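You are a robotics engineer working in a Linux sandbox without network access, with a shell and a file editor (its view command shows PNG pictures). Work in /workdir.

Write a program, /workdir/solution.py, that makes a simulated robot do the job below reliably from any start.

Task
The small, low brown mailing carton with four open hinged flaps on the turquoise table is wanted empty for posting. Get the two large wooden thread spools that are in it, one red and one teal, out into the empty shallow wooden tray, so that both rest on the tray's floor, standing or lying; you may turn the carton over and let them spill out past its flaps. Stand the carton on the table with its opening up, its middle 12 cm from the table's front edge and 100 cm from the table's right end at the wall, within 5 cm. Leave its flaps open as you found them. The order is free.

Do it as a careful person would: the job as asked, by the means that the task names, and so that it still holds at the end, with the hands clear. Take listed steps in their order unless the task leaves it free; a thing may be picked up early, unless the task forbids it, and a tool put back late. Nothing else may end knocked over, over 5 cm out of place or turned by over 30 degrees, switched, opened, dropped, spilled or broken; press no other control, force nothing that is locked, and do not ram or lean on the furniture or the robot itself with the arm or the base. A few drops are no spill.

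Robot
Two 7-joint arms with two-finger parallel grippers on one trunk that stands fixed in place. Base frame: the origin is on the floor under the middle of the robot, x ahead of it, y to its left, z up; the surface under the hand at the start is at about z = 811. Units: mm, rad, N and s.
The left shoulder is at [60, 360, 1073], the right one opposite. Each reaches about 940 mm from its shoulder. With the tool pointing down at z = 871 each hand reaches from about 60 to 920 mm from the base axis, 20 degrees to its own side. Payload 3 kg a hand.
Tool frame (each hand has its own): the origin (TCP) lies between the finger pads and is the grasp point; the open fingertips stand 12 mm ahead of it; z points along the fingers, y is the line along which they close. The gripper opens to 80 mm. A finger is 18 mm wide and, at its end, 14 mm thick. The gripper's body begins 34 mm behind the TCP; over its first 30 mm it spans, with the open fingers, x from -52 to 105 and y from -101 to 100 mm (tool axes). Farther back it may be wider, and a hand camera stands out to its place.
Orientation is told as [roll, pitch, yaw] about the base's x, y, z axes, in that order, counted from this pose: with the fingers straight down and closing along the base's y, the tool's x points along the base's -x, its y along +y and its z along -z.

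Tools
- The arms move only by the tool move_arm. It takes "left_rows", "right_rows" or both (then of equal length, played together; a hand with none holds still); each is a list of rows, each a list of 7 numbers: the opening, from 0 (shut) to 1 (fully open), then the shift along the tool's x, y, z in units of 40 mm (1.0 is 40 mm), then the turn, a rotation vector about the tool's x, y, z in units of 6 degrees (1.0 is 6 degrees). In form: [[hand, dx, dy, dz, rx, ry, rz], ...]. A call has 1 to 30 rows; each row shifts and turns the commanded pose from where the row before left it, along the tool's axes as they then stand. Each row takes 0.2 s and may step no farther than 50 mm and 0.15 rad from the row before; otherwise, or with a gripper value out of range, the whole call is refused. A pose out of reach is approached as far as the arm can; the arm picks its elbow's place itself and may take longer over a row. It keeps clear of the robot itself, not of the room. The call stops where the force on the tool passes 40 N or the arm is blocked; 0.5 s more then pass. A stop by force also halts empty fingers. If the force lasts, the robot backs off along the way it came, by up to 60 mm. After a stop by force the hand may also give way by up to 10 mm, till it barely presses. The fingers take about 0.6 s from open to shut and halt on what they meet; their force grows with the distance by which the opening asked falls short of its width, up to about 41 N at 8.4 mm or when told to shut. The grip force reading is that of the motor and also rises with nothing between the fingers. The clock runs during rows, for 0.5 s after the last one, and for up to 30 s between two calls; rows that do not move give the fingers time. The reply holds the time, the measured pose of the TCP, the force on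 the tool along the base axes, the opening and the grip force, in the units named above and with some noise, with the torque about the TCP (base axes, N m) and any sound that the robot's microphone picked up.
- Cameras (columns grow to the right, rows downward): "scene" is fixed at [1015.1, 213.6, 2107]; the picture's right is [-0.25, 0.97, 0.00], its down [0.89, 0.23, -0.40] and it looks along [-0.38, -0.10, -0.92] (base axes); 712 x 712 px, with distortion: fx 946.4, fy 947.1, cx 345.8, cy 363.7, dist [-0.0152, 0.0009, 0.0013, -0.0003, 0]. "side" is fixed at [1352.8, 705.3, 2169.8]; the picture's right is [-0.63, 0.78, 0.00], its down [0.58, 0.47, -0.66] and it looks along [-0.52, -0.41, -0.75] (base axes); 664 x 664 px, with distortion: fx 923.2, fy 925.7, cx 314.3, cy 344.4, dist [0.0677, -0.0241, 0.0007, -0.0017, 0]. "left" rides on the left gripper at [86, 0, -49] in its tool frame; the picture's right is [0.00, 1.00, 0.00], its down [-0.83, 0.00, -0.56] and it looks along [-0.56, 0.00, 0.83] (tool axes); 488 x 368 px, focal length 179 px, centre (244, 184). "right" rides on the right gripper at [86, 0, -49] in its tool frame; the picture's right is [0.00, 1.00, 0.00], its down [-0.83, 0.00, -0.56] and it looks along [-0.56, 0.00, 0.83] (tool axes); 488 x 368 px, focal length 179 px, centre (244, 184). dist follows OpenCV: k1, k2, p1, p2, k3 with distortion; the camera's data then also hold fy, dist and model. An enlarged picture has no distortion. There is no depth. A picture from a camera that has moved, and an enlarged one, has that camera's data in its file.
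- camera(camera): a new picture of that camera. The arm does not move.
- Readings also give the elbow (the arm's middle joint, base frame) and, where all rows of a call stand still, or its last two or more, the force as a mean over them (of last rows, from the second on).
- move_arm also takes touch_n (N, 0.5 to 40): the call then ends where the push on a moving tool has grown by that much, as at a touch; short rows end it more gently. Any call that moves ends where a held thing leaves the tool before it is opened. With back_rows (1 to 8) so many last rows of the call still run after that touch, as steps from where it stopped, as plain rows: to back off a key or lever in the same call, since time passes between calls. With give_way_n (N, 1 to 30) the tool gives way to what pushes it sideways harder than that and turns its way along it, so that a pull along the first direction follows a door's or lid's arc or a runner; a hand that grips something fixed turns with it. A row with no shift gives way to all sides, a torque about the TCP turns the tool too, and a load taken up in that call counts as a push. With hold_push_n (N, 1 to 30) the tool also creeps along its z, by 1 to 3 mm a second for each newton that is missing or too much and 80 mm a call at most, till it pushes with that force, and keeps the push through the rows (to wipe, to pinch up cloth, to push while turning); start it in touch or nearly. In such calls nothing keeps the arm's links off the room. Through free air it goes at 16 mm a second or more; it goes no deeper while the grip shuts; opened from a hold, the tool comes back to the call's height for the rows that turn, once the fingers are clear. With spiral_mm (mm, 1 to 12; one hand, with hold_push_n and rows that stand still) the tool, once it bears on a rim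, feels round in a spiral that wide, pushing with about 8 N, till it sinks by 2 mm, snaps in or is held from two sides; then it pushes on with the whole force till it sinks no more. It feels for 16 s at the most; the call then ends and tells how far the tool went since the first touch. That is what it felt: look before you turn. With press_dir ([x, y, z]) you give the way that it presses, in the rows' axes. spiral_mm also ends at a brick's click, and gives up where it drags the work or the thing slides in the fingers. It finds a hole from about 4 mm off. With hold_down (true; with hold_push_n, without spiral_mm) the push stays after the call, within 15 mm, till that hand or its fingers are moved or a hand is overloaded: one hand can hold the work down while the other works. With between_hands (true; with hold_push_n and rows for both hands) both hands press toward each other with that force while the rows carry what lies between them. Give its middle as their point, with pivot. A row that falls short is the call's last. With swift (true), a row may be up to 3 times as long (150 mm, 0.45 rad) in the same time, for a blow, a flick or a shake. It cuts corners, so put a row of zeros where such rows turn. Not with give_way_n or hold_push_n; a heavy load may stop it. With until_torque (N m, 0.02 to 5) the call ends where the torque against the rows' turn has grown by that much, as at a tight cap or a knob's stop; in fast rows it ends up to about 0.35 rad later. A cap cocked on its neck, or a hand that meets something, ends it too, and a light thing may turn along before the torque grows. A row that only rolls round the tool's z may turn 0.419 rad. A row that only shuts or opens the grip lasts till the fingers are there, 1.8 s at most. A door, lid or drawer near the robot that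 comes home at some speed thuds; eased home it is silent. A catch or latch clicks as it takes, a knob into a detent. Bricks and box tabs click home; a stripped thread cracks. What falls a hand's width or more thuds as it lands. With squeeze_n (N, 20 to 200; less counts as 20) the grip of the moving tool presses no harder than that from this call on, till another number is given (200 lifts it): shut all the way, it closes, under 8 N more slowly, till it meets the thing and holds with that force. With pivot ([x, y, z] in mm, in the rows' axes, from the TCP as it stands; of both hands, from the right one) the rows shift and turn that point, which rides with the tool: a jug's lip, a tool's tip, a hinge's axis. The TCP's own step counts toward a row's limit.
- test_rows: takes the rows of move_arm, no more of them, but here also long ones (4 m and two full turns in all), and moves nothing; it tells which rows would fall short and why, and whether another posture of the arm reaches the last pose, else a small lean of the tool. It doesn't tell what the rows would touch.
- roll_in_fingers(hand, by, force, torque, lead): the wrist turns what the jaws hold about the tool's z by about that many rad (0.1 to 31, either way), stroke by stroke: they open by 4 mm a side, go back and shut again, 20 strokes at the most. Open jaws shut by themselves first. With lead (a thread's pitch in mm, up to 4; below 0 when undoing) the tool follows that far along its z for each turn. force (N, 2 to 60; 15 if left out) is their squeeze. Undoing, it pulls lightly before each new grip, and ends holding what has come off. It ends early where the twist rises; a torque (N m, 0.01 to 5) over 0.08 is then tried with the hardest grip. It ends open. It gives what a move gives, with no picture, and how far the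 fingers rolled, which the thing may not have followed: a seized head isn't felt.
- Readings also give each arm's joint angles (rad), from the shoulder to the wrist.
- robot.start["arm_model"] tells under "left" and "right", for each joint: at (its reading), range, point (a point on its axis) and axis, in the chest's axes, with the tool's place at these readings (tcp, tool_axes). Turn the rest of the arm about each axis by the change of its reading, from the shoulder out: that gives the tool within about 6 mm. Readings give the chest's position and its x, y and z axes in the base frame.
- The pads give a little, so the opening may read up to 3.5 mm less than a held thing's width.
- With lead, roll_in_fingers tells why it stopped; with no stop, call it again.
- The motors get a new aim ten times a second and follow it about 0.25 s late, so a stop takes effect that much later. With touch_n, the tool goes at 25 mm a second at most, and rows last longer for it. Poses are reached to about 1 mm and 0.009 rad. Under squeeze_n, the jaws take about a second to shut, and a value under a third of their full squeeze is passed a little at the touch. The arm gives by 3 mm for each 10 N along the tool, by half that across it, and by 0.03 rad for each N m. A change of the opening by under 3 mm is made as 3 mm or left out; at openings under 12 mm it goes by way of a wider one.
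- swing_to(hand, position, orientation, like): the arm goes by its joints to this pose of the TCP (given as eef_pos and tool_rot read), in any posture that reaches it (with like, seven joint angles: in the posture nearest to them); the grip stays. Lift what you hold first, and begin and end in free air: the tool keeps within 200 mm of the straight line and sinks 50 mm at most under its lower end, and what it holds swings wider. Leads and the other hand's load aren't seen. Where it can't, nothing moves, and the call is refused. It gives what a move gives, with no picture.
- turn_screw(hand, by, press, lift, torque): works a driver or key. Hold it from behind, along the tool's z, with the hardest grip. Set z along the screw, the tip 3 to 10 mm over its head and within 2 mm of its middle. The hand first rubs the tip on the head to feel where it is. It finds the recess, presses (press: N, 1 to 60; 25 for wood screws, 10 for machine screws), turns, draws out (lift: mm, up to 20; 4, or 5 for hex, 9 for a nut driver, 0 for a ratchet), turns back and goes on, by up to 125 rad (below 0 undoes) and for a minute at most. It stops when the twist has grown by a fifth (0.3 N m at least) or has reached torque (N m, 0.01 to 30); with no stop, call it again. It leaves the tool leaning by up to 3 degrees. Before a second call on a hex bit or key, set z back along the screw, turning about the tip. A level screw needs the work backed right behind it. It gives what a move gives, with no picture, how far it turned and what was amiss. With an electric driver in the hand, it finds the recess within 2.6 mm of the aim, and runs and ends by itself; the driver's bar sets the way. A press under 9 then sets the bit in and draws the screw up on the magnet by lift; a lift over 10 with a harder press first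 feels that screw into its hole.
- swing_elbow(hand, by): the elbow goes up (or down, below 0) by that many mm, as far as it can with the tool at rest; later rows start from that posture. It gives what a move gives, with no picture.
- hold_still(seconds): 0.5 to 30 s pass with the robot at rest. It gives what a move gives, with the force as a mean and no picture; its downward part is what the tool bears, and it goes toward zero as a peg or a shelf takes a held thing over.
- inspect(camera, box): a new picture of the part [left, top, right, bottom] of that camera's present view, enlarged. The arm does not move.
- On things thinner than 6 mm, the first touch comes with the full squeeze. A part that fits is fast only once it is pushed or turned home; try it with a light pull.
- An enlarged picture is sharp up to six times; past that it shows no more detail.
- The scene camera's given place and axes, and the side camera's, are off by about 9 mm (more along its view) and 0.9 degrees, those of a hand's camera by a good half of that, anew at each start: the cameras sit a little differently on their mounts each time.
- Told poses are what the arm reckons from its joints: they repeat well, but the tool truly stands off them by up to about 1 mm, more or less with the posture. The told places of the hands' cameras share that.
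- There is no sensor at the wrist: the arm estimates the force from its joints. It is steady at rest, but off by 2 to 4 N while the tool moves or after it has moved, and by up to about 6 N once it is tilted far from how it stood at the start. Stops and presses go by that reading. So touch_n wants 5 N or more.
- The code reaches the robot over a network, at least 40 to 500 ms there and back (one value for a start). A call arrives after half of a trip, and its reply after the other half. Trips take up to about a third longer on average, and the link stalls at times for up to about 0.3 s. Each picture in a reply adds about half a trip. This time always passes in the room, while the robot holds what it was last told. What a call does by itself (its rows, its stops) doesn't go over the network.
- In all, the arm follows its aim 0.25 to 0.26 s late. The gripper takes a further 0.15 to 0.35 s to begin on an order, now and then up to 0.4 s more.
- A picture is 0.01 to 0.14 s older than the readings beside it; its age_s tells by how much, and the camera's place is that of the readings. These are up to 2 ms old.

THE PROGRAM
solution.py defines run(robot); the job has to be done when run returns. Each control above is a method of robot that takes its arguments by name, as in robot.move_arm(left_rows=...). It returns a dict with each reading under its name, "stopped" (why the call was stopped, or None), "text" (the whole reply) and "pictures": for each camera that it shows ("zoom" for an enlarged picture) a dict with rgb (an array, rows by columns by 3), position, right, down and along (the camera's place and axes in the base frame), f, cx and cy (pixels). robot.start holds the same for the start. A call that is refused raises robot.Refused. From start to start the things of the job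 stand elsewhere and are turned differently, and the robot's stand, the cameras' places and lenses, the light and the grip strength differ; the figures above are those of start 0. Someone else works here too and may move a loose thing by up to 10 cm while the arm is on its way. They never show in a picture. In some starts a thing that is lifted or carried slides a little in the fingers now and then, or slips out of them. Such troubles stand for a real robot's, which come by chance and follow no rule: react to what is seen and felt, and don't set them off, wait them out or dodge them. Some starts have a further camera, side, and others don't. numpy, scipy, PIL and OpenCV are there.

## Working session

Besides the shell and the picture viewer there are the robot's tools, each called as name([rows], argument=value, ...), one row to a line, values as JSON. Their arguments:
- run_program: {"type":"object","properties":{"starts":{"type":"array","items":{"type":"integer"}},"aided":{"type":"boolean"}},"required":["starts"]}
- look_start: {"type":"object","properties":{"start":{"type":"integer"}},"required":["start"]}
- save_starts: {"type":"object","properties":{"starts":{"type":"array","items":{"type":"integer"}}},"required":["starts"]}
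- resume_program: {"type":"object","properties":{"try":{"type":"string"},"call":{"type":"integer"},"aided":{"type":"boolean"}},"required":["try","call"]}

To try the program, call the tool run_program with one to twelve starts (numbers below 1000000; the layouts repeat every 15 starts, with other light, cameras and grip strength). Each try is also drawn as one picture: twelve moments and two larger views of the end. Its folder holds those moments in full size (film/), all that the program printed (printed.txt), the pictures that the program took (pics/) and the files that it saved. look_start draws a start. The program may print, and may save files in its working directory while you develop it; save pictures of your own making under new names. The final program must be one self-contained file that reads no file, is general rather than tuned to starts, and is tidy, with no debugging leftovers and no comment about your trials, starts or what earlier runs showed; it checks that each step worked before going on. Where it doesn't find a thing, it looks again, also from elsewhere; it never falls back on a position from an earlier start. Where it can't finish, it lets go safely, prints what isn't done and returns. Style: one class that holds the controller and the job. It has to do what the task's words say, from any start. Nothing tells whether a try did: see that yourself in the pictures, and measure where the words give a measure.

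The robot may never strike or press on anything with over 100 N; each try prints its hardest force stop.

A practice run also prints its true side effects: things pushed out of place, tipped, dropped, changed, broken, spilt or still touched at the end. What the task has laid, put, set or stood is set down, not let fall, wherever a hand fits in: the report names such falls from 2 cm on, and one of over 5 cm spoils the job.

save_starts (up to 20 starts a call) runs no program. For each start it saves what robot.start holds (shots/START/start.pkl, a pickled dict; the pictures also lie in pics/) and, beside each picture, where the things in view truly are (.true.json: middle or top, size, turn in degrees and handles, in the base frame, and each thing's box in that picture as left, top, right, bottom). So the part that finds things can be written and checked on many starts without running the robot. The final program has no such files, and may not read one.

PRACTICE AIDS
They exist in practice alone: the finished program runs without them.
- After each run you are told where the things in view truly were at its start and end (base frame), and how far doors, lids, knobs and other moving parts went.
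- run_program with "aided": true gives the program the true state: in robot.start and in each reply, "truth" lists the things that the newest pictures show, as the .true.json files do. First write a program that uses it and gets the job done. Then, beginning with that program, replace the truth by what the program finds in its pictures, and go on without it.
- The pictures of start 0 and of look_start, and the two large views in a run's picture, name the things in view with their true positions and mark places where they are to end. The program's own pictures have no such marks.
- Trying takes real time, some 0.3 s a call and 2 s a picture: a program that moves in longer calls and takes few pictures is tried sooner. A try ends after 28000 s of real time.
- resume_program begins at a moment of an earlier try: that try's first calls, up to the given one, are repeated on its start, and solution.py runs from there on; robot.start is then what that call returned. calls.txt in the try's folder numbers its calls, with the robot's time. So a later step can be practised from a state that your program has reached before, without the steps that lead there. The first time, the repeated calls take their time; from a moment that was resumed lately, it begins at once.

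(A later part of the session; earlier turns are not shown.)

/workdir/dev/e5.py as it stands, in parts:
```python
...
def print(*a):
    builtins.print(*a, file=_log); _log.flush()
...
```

```bash
cd /workdir; sed -n 169,203p runs/032_start160/log.txt | grep -v support | cut -c1-220
```

```text
  spool T [28.7 58.  23. ] [-0.32, -0.95, 0.0] c 42.7 s 0.99 err [1.1 0.1 1. ] tilt 90
  spool R tray [0.0, 0.0, 1.0] c 5.1 s 1.05 err [ 0.9 -0.8  0. ] tilt 0
  plan grasp 2.5 [-3.6 -4.1 -4.9] NO
  plan rake 2.5 [-2.6 -3.1 -3.3 -3.4] NO
  plan flap 5 [20.  -2.  20.   5.9] -> 0 [465.4 129.5 921.3] [-89.7 -80.   -0. ] 44 cost 1.0 
  plan flap 5 [20.  20.   5.9 20. ] -> 0 [621.3 -86.1 961.7] [  0.3 -35.6   0. ] 44 cost 0.0 
  plan flap 5 [-58.6 -60.3 -68.4 -58.9] NO
  plan flap 5 [-38.  -43.4 -53.9 -46. ] NO
  plan flap 5 [8.1 8.1 0.6 0.6] -> 0 [564.8 235.8 962.1] [-179.7  -20.1   45. ] 54 cost 4.3 
  plan grasp 2.0 [-0.5 -1.3] NO
  plan rake 2.0 [ 5.3 -0.1 -0.5 -0.6] -> 0 [583.5   3.6 880.5] [15.3 25.  12.1] 2 cost 1.9 [36.4 54.9  0. ]
ACT rake [583.5   3.6 880.5] [15.3 25.  12.1] gap 5.3
    go r [ 585.    12.4 1079.9] [16. 25. 12.] err [-0.3  0.2  0.7] w 79.6 F [0.5, 0.0, 1.1] t 277.6 dq 1 q3 1 ey 157   
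    go r [ 586.    11.9 1074.3] [15. 25. 12.] err [ 0.7 -0.3 -0.2] w 0.0 F [0.2, -0.5, 1.9] t 279.1 dq 0 q3 1 ey 159   
    go r [583.6   5.4 914.9] [15. 25. 12.] err [-0.2  0.2 -0.6] w 0.0 F [0.7, -0.2, 0.9] t 286.1 dq 1 q3 1 ey 167   
  last look shift [-1.7 -1.2  0. ] c 13.0 s 0.91 outline 21.4 shot 38
    go r [583.3   3.4 880.4] [15. 25. 12.] err [-0.2 -0.2 -0.1] w 0.0 F [1.0, -0.3, 1.3] t 288.2 dq 1 q3 1 ey 171   
        truth [[664, -221, 844, -96, 0], [591, 17, 833, 162, 90], 'C', [620, 77, 859, -90, 0], 165, 114, 110, 110, 'T', [665, -220]]
    go r [583.3   3.5 869.2] [15. 25. 12.] err [-0.2 -0.1  6.7] w 0.0 F [1.3, -0.7, 1.3] t 289.6 dq 1 q3 1 ey 173 stopped in row 1 (right hand): the force on the tool changed by as much as was asked; the   
        truth [[664, -221, 844, -96, 0], [591, 17, 833, 162, 90], 'C', [620, 77, 859, -90, 0], 165, 120, 110, 110, 'T', [665, -220]]
    go r [619.6  58.5 876.2] [15. 25. 12.] err [-0.1  0.1  0. ] w 0.0 F [0.5, 0.3, -0.1] t 294.4 dq 1 q3 1 ey 203   
        truth [[664, -221, 844, -96, 0], [620, 61, 833, 162, 90], 'C', [623, 80, 859, -90, 0], 165, 121, 110, 110, 'T', [665, -220]]
    go r [ 585.7   12.7 1079.6] [15. 25. 12.] err [0.4 0.5 0.5] w 0.0 F [-0.6, 0.4, 1.3] t 297.2 dq 0 q3 1 ey 158   
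    go r [ 585.7   12.7 1079.8] [15. 25. 12.] err [0.  0.  0.2] w 80.1 F [-0.3, 0.4, 1.2] t 298.6 dq 0 q3 1 ey 158   
    go r [ 596.1   91.9 1081.3] [-35.  -0.   0.] err [ 0.1 -0.5  0.3] w 80.1 F [0.0, -1.5, 0.5] t 300.4 dq 0 q3 -1 ey 143   
    go r [ 617.8   45.3 1081.3] [85. -0.  0.] err [-0.1 -0.   0.3] w 80.1 F [0.6, -0.1, -0.9] t 304.2 dq 1 q3 2 ey 122   
    go r [ 647.6   87.4 1081.4] [-155.   -0.    0.] err [-0.1 -0.5  0.4] w 80.1 F [-0.6, -1.1, 1.0] t 308.1 dq 1 q3 2 ey 154   
    go r [ 691.7 -236.1 1081.3] [150.   0.   0.] err [-0.4 -0.2  0.3] w 80.1 F [0.2, -0.3, 0.3] t 309.9 dq 0 q3 1 ey 31   
        truth [[664, -221, 844, -96, 0], [620, 61, 833, 162, 90], 'C', [623, 80, 859, -90, 0], 121, 110, 'T', [665, -220]]
    go r [ 636.3 -221.3 1081.2] [ 0. -0.  0.] err [ 0.1 -0.4  0.2] w 80.1 F [0.1, -0.5, -0.1] t 314.3 dq 0 q3 -3 ey 30   
        truth [[664, -221, 844, -96, 0], [620, 61, 833, 162, 90], 'C', [623, 80, 859, -90, 0], 165, 121, 110, 'T', [665, -220]]
LOOK 39 5 tray [ 666.  -221.5    0.1] carton [623.2  78.5 180.2 164.6 124.  110.4 110.2] err [ 0.2 -1.5]
  spool T [ 1.7 18.2 23. ] [-0.3, -0.95, 0.0] c 52.5 s 0.88 err [ 1.6 -0.7  1. ] tilt 90
```

View /tmp/sheet.png

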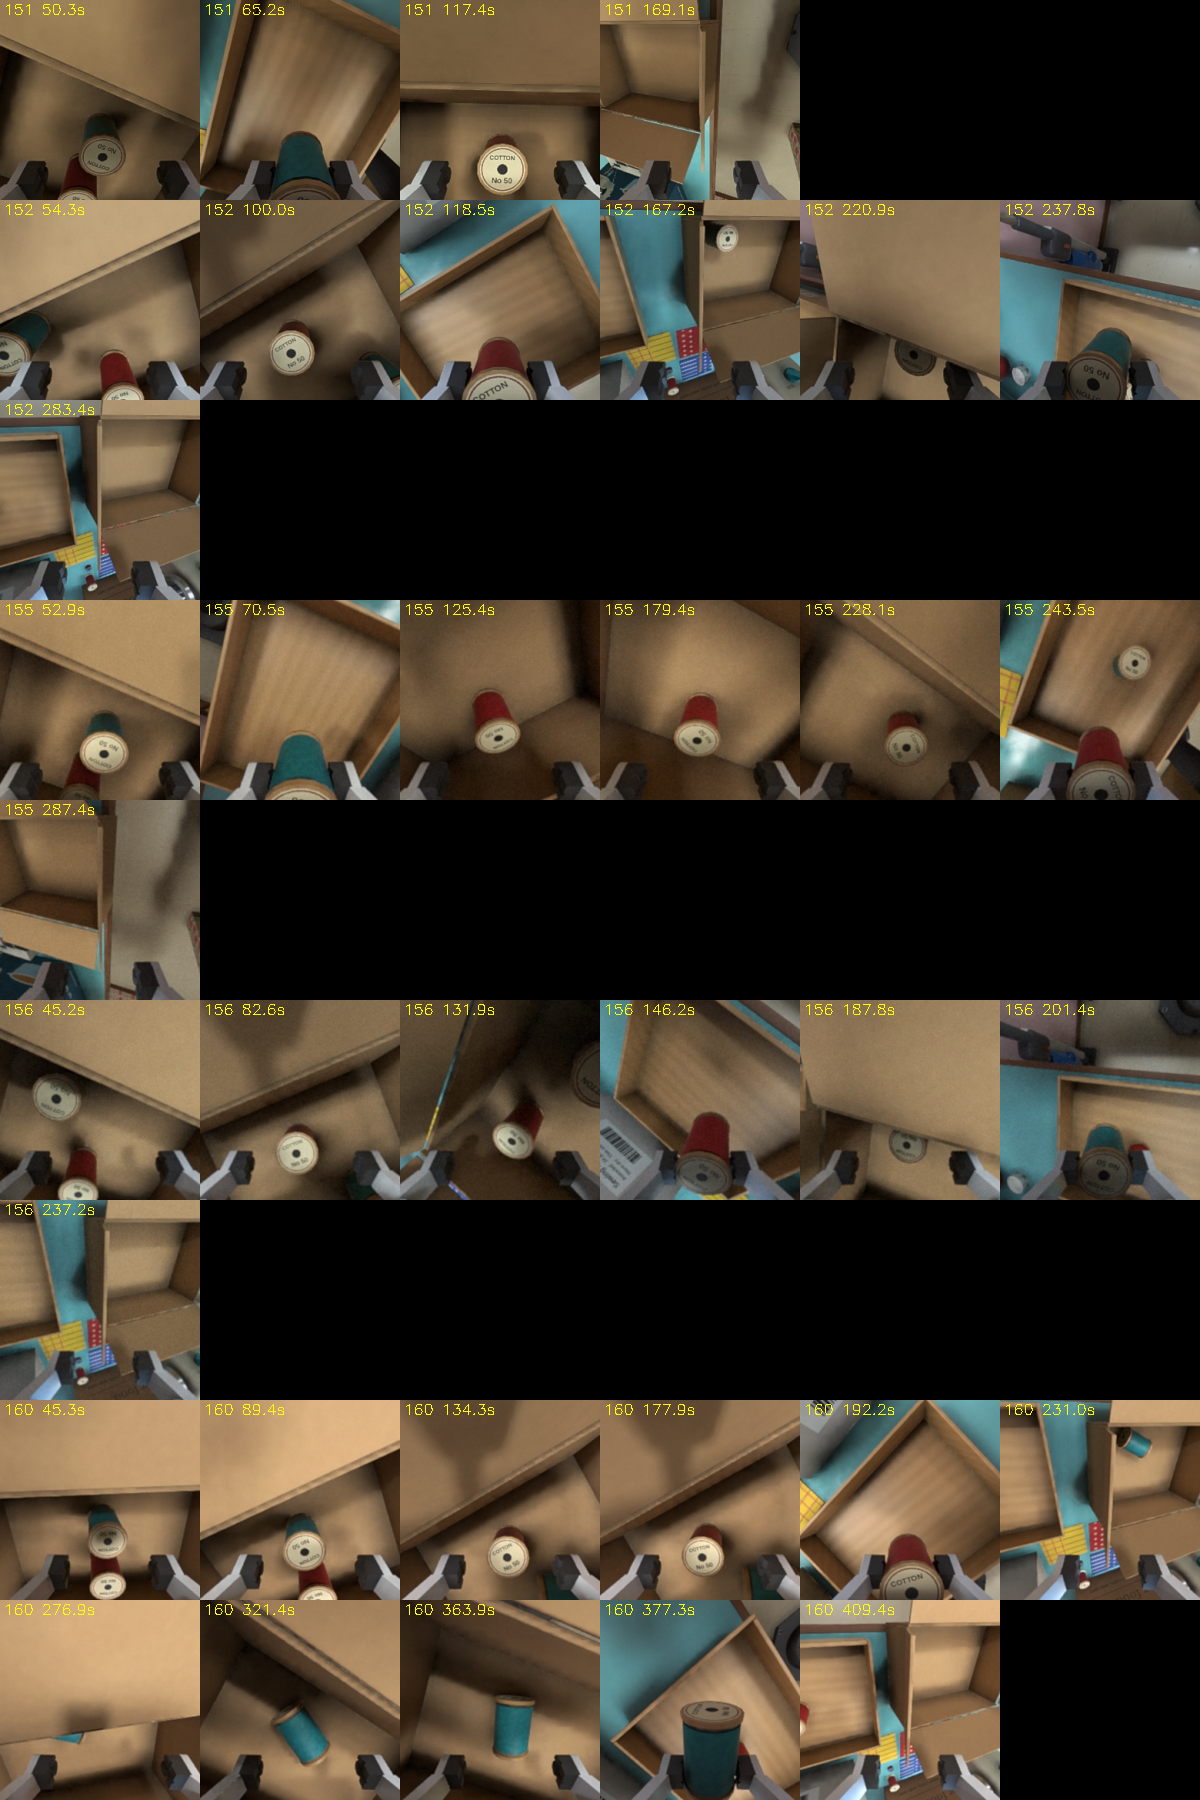

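run_program(starts=[162,163,164], aided=false)

```text
start 162: the program ran to its end; ended at 172 s after 81 calls; force stops 0; side effects: none; picture: runs/033_start162/film.png
truly, at the start (base frame, mm): large wooden thread spool middle [688.0, 60.0, 843.0], turned -90.0 degrees; wool tray top [665.0, -270.0, 816.0], turned -90.0 degrees; large wooden thread spool middle [632.0, 60.0, 843.0], turned -90.0 degrees; mailing carton middle [660.0, 60.0, 859.0], turned -90.0 degrees; turquoise table top top [890.0, -100.0, 811.0], turned -90.0 degrees; mailing carton left flap middle [660.0, 194.0, 943.0], turned to 110.0 degrees (shut 0.0, open 170.0); mailing carton right flap middle [660.0, -75.0, 943.0], turned to 110.0 degrees (shut 0.0, open 170.0); mailing carton front flap middle [534.0, 60.0, 919.0], turned to 165.2 degrees (shut 0.0, open 170.0); mailing carton back flap middle [760.0, 60.0, 948.0], turned to 110.0 degrees (shut 0.0, open 170.0); white carton front flap middle [875.0, -346.0, 1042.0], turned to 62.0 degrees (shut 0.0, open 170.0); cream sewing machine pattern dial middle [829.0, 142.0, 991.0], turned to 0.0 degrees (shut 0.0, open 90.0); small plastic thread spool middle [890.0, 225.0, 1072.0], turned -11.0 degrees; cream sewing machine start button middle [845.0, 382.0, 1011.0], slid to -0.0 (shut 0.0, open 4.0); cream sewing machine stitch length dial middle [829.0, 142.0, 916.0], turned to 90.0 degrees (shut 0.0, open 180.0); wool tray middle [665.0, -270.0, 836.0], turned -90.0 degrees; cream sewing machine foot lifter middle [848.0, 415.0, 986.0], turned to 0.0 degrees (shut 0.0, open 55.0)
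truly, at the end (base frame, mm): large wooden thread spool middle [624.0, -211.0, 834.0], turned 123.0 degrees; wool tray top [665.0, -270.0, 816.0], turned -90.0 degrees; large wooden thread spool middle [666.0, -270.0, 844.0], turned -93.0 degrees; mailing carton middle [658.0, 205.0, 859.0], turned -90.0 degrees; turquoise table top top [890.0, -100.0, 811.0], turned -90.0 degrees; white carton front flap middle [875.0, -346.0, 1042.0], turned to 62.0 degrees (shut 0.0, open 170.0); wool tray middle [665.0, -270.0, 836.0], turned -90.0 degrees; white carton left flap middle [965.0, -257.0, 984.0], turned to -0.0 degrees (shut 0.0, open 170.0); mailing carton right flap middle [658.0, 70.0, 943.0], turned to 110.3 degrees (shut 0.0, open 170.0); quilt block middle [848.0, -132.0, 813.0], turned -86.0 degrees; notions card middle [917.0, -346.0, 818.0], turned -90.0 degrees; white carton middle [967.0, -344.0, 899.0], turned -89.0 degrees; notions card middle [920.0, -428.0, 818.0], turned -90.0 degrees; rolled tape measure middle [825.0, -545.0, 820.0], turned -90.0 degrees; white carton right flap middle [970.0, -530.0, 1028.0], turned to 132.0 degrees (shut 0.0, open 170.0); quilt block middle [850.0, -10.0, 813.0], turned -90.0 degrees
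truly, parts that move: mailing carton left flap turns from 0 (shut) to 170 (open) degrees: 110 at the start, 110 to 110 on the way, 110 at the end; mailing carton right flap turns from 0 (shut) to 170 (open) degrees: 110 at the start, 110 to 110.9 on the way, 110.3 at the end; mailing carton front flap turns from 0 (shut) to 170 (open) degrees: 165.2 at the start, 165.2 to 165.3 on the way, 165.3 at the end; mailing carton back flap turns from 0 (shut) to 170 (open) degrees: 110 at the start, 110 to 110.1 on the way, 110.1 at the end; white carton front flap turns from 0 (shut) to 170 (open) degrees: 62 at the start, 62 to 62 on the way, 62 at the end; cream sewing machine pattern dial turns from 0 (shut) to 90 (open) degrees: 0 at the start, 0 to 0 on the way, 0 at the end; cream sewing machine start button slides from 0 (shut) to 4 (open) mm: -0 at the start, -0 to -0 on the way, -0 at the end; cream sewing machine stitch length dial turns from 0 (shut) to 180 (open) degrees: 90 at the start, 90 to 90 on the way, 90 at the end
Done.

start 163: the program ran to its end; ended at 180 s after 86 calls; force stops 0; side effects: none; picture: runs/033_start163/film.png
truly, at the start (base frame, mm): large wooden thread spool middle [688.0, 60.0, 843.0], turned -90.0 degrees; wool tray top [665.0, -270.0, 816.0], turned -90.0 degrees; large wooden thread spool middle [632.0, 60.0, 843.0], turned -90.0 degrees; mailing carton middle [660.0, 60.0, 859.0], turned -90.0 degrees; turquoise table top top [890.0, -100.0, 811.0], turned -90.0 degrees; mailing carton left flap middle [660.0, 194.0, 943.0], turned to 110.0 degrees (shut 0.0, open 170.0); mailing carton right flap middle [660.0, -75.0, 943.0], turned to 110.0 degrees (shut 0.0, open 170.0); white carton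 front flap middle [875.0, -346.0, 1042.0], turned to 62.0 degrees (shut 0.0, open 170.0); cream sewing machine start button middle [845.0, 382.0, 1011.0], slid to -0.0 (shut 0.0, open 4.0); small plastic thread spool middle [890.0, 225.0, 1072.0], turned -11.0 degrees; cream sewing machine pattern dial middle [829.0, 142.0, 991.0], turned to 0.0 degrees (shut 0.0, open 90.0); mailing carton front flap middle [534.0, 60.0, 919.0], turned to 165.2 degrees (shut 0.0, open 170.0); cream sewing machine foot lifter middle [848.0, 415.0, 986.0], turned to 0.0 degrees (shut 0.0, open 55.0); wool tray middle [665.0, -270.0, 836.0], turned -90.0 degrees; mailing carton back flap middle [760.0, 60.0, 948.0], turned to 110.0 degrees (shut 0.0, open 170.0); white carton left flap middle [965.0, -257.0, 984.0], turned to -0.0 degrees (shut 0.0, open 170.0)
truly, at the end (base frame, mm): large wooden thread spool middle [647.0, -352.0, 844.0], turned -127.0 degrees; wool tray top [665.0, -270.0, 816.0], turned -90.0 degrees; large wooden thread spool middle [664.0, -270.0, 844.0], turned -90.0 degrees; mailing carton middle [659.0, 206.0, 859.0], turned -90.0 degrees; turquoise table top top [890.0, -100.0, 811.0], turned -90.0 degrees; white carton front flap middle [875.0, -346.0, 1042.0], turned to 62.0 degrees (shut 0.0, open 170.0); wool tray middle [665.0, -270.0, 836.0], turned -90.0 degrees; white carton left flap middle [965.0, -257.0, 984.0], turned to -0.0 degrees (shut 0.0, open 170.0); mailing carton right flap middle [659.0, 71.0, 943.0], turned to 110.2 degrees (shut 0.0, open 170.0); quilt block middle [848.0, -132.0, 813.0], turned -86.0 degrees; notions card middle [917.0, -346.0, 818.0], turned -90.0 degrees; white carton middle [967.0, -344.0, 899.0], turned -89.0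 degrees; notions card middle [920.0, -428.0, 818.0], turned -90.0 degrees; rolled tape measure middle [825.0, -545.0, 820.0], turned -90.0 degrees; white carton right flap middle [970.0, -530.0, 1028.0], turned to 132.0 degrees (shut 0.0, open 170.0); quilt block middle [850.0, -10.0, 813.0], turned -90.0 degrees
truly, parts that move: mailing carton left flap turns from 0 (shut) to 170 (open) degrees: 110 at the start, 110 to 110 on the way, 110 at the end; mailing carton right flap turns from 0 (shut) to 170 (open) degrees: 110 at the start, 109.8 to 110.2 on the way, 110.2 at the end; white carton front flap turns from 0 (shut) to 170 (open) degrees: 62 at the start, 62 to 62 on the way, 62 at the end; cream sewing machine start button slides from 0 (shut) to 4 (open) mm: -0 at the start, -0 to -0 on the way, -0 at the end; cream sewing machine pattern dial turns from 0 (shut) to 90 (open) degrees: 0 at the start, 0 to 0 on the way, 0 at the end; mailing carton front flap turns from 0 (shut) to 170 (open) degrees: 165.2 at the start, 165.2 to 165.3 on the way, 165.3 at the end; cream sewing machine foot lifter turns from 0 (shut) to 55 (open) degrees: 0 at the start, 0 to 0 on the way, 0 at the end; mailing carton back flap turns from 0 (shut) to 170 (open) degrees: 110 at the start, 110 to 110 on the way, 110 at the end
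Done.

start 164: the program ran to its end; ended at 192 s after 85 calls; force stops 0; side effects: none; picture: runs/033_start164/film.png
truly, at the start (base frame, mm): large wooden thread spool middle [688.0, 60.0, 843.0], turned -90.0 degrees; wool tray top [665.0, -270.0, 816.0], turned -90.0 degrees; large wooden thread spool middle [632.0, 60.0, 843.0], turned -90.0 degrees; mailing carton middle [660.0, 60.0, 859.0], turned -90.0 degrees; turquoise table top top [890.0, -100.0, 811.0], turned -90.0 degrees; mailing carton left flap middle [660.0, 194.0, 943.0], turned to 110.0 degrees (shut 0.0, open 170.0); mailing carton front flap middle [534.0, 60.0, 919.0], turned to 165.2 degrees (shut 0.0, open 170.0); white carton front flap middle [875.0, -346.0, 1042.0], turned to 62.0 degrees (shut 0.0, open 170.0); mailing carton right flap middle [660.0, -74.0, 943.0], turned to 110.0 degrees (shut 0.0, open 170.0); cream sewing machine pattern dial middle [829.0, 142.0, 991.0], turned to 0.0 degrees (shut 0.0, open 90.0); wool tray middle [665.0, -270.0, 836.0], turned -90.0 degrees; mailing carton back flap middle [760.0, 60.0, 948.0], turned to 110.0 degrees (shut 0.0, open 170.0); cream sewing machine start button middle [845.0, 382.0, 1011.0], slid to -0.0 (shut 0.0, open 4.0); small plastic thread spool middle [890.0, 225.0, 1072.0], turned -11.0 degrees; cream sewing machine stitch length dial middle [829.0, 142.0, 916.0], turned to 90.0 degrees (shut 0.0, open 180.0); cream sewing machine foot lifter middle [848.0, 415.0, 986.0], turned to 0.0 degrees (shut 0.0, open 55.0)
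truly, at the end (base frame, mm): large wooden thread spool middle [646.0, -353.0, 844.0], turned -129.0 degrees; wool tray top [665.0, -270.0, 816.0], turned -90.0 degrees; large wooden thread spool middle [665.0, -271.0, 844.0], turned -90.0 degrees; mailing carton middle [657.0, 204.0, 859.0], turned -90.0 degrees; turquoise table top top [890.0, -100.0, 811.0], turned -90.0 degrees; white carton front flap middle [875.0, -346.0, 1042.0], turned to 62.0 degrees (shut 0.0, open 170.0); wool tray middle [665.0, -270.0, 836.0], turned -90.0 degrees; white carton left flap middle [965.0, -257.0, 984.0], turned to -0.0 degrees (shut 0.0, open 170.0); mailing carton right flap middle [658.0, 69.0, 943.0], turned to 110.8 degrees (shut 0.0, open 170.0); quilt block middle [848.0, -132.0, 813.0], turned -86.0 degrees; white carton middle [967.0, -344.0, 899.0], turned -89.0 degrees; rolled tape measure middle [825.0, -545.0, 820.0], turned -90.0 degrees; white carton right flap middle [970.0, -530.0, 1028.0], turned to 132.0 degrees (shut 0.0, open 170.0); quilt block middle [850.0, -10.0, 813.0], turned -90.0 degrees; wound bobbin middle [940.0, -100.0, 817.0], turned -90.0 degrees; cream sewing machine handwheel middle [890.0, 80.0, 991.0], turned to 0.0 degrees (shut 0.0, open 360.0)
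truly, parts that move: mailing carton left flap turns from 0 (shut) to 170 (open) degrees: 110 at the start, 110 to 110 on the way, 110 at the end; mailing carton front flap turns from 0 (shut) to 170 (open) degrees: 165.2 at the start, 165.2 to 165.3 on the way, 165.3 at the end; white carton front flap turns from 0 (shut) to 170 (open) degrees: 62 at the start, 62 to 62 on the way, 62 at the end; mailing carton right flap turns from 0 (shut) to 170 (open) degrees: 110 at the start, 110 to 111 on the way, 110.8 at the end; cream sewing machine pattern dial turns from 0 (shut) to 90 (open) degrees: 0 at the start, 0 to 0 on the way, 0 at the end; mailing carton back flap turns from 0 (shut) to 170 (open) degrees: 110 at the start, 110 to 110 on the way, 110 at the end; cream sewing machine start button slides from 0 (shut) to 4 (open) mm: -0 at the start, -0 to -0 on the way, -0 at the end; cream sewing machine stitch length dial turns from 0 (shut) to 180 (open) degrees: 90 at the start, 90 to 90 on the way, 90 at the end
Done.
```

```bash
cd /workdir; for d in runs/033_*; do echo -n "${d##*start} "; awk '{c=$4; printf "%s", (c=="move_arm"?"m":c=="swing_to"?"s":c=="camera"?"c":"?")}' $d/calls.txt | sed -E 's/(sc){7}/[SURVEY]/; s/(sc){5}/[LOOK]/g'; echo; done
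python3 - <<'EOF'
import numpy as np
# start: table top, carton end, spool ends (from the replies)
R = {150:((840,-50),(608,254),[(598,-302,844),(616,-220,844)]),151:((840,-100),(596,204),[(611,-339,834),(615,-272,844)]),
152:((890,-50),(658,254),[(665,-220,844),(608,-301,844)]),153:((790,-50),(557,255),[(544,-301,844),(565,-220,844)]),
154:((890,0),(658,305),[(666,-173,844),(625,-97,844)]),155:((890,-50),(646,253),[(665,-136,844),(665,-220,844)]),
156:((840,-50),(609,258),[(618,-228,844),(566,-298,844)]),157:((890,-50),(660,256),[(650,-302,844),(665,-220,844)]),
158:((890,-100),(657,206),[(648,-353,844),(665,-270,844)]),159:((840,-50),(608,256),[(597,-301,844),(616,-219,844)]),
160:((890,-50),(656,249),[(668,-218,844),(656,-309,834)]),161:((890,-100),(657,205),[(647,-353,844),(665,-270,844)]),
162:((890,-100),(658,205),[(624,-211,834),(666,-270,844)]),163:((890,-100),(659,206),[(647,-352,844),(664,-270,844)]),
164:((890,-100),(657,204),[(646,-353,844),(665,-271,844)])}
for s,(T,c,sp) in R.items():
    T=np.array(T); tray=T+(-225,-170)
    print(s,'carton miss %.1f'%np.linalg.norm(np.array(c)-T-(-230,300)),'spools on tray floor',all((np.abs(np.array(p[:2])-tray)<(84,114)).all() and p[2] in (834,844) for p in sp))
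EOF
cmp solution.py runs/033_start164/solution.py && echo identical; grep -n -E "open\(|truth|pickle|import os|print\(" solution.py
```

```text
162 m[SURVEY]smmcmmmsmmcmmmmm[LOOK]smmcmmmsmm[LOOK]smmcmmmmmm[LOOK]
163 m[SURVEY]smmcmmmsmmcmmmmm[LOOK]smmcmmmsmmcmmmm[LOOK]smmcmmmmmm[LOOK]
164 m[SURVEY]smmcmmmsmmcmmmm[LOOK]smmcmmmsmmcmmmm[LOOK]smmcmmmmmm[LOOK]
150 carton miss 4.5 spools on tray floor True
151 carton miss 14.6 spools on tray floor True
152 carton miss 4.5 spools on tray floor True
153 carton miss 5.8 spools on tray floor True
154 carton miss 5.4 spools on tray floor True
155 carton miss 14.3 spools on tray floor True
156 carton miss 8.1 spools on tray floor True
157 carton miss 6.0 spools on tray floor True
158 carton miss 6.7 spools on tray floor True
159 carton miss 6.3 spools on tray floor True
160 carton miss 4.1 spools on tray floor True
161 carton miss 5.8 spools on tray floor True
162 carton miss 5.4 spools on tray floor True
163 carton miss 6.1 spools on tray floor True
164 carton miss 5.0 spools on tray floor True
identical
1332:        print('Not done: %s.' % '; '.join(undone) if undone else 'Done.')
```

View /workdir/runs/033_start162/film.png

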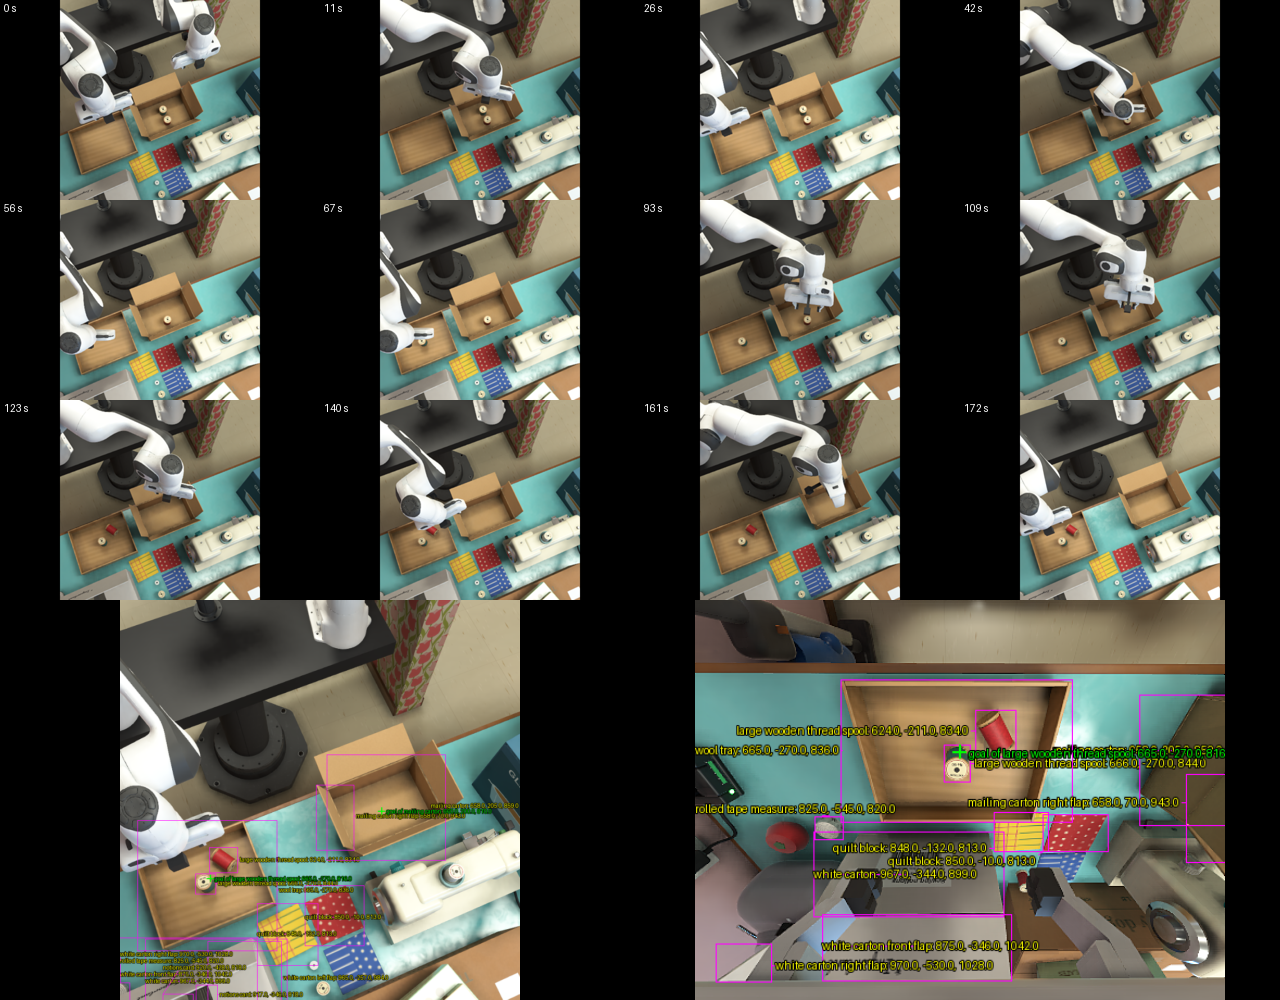

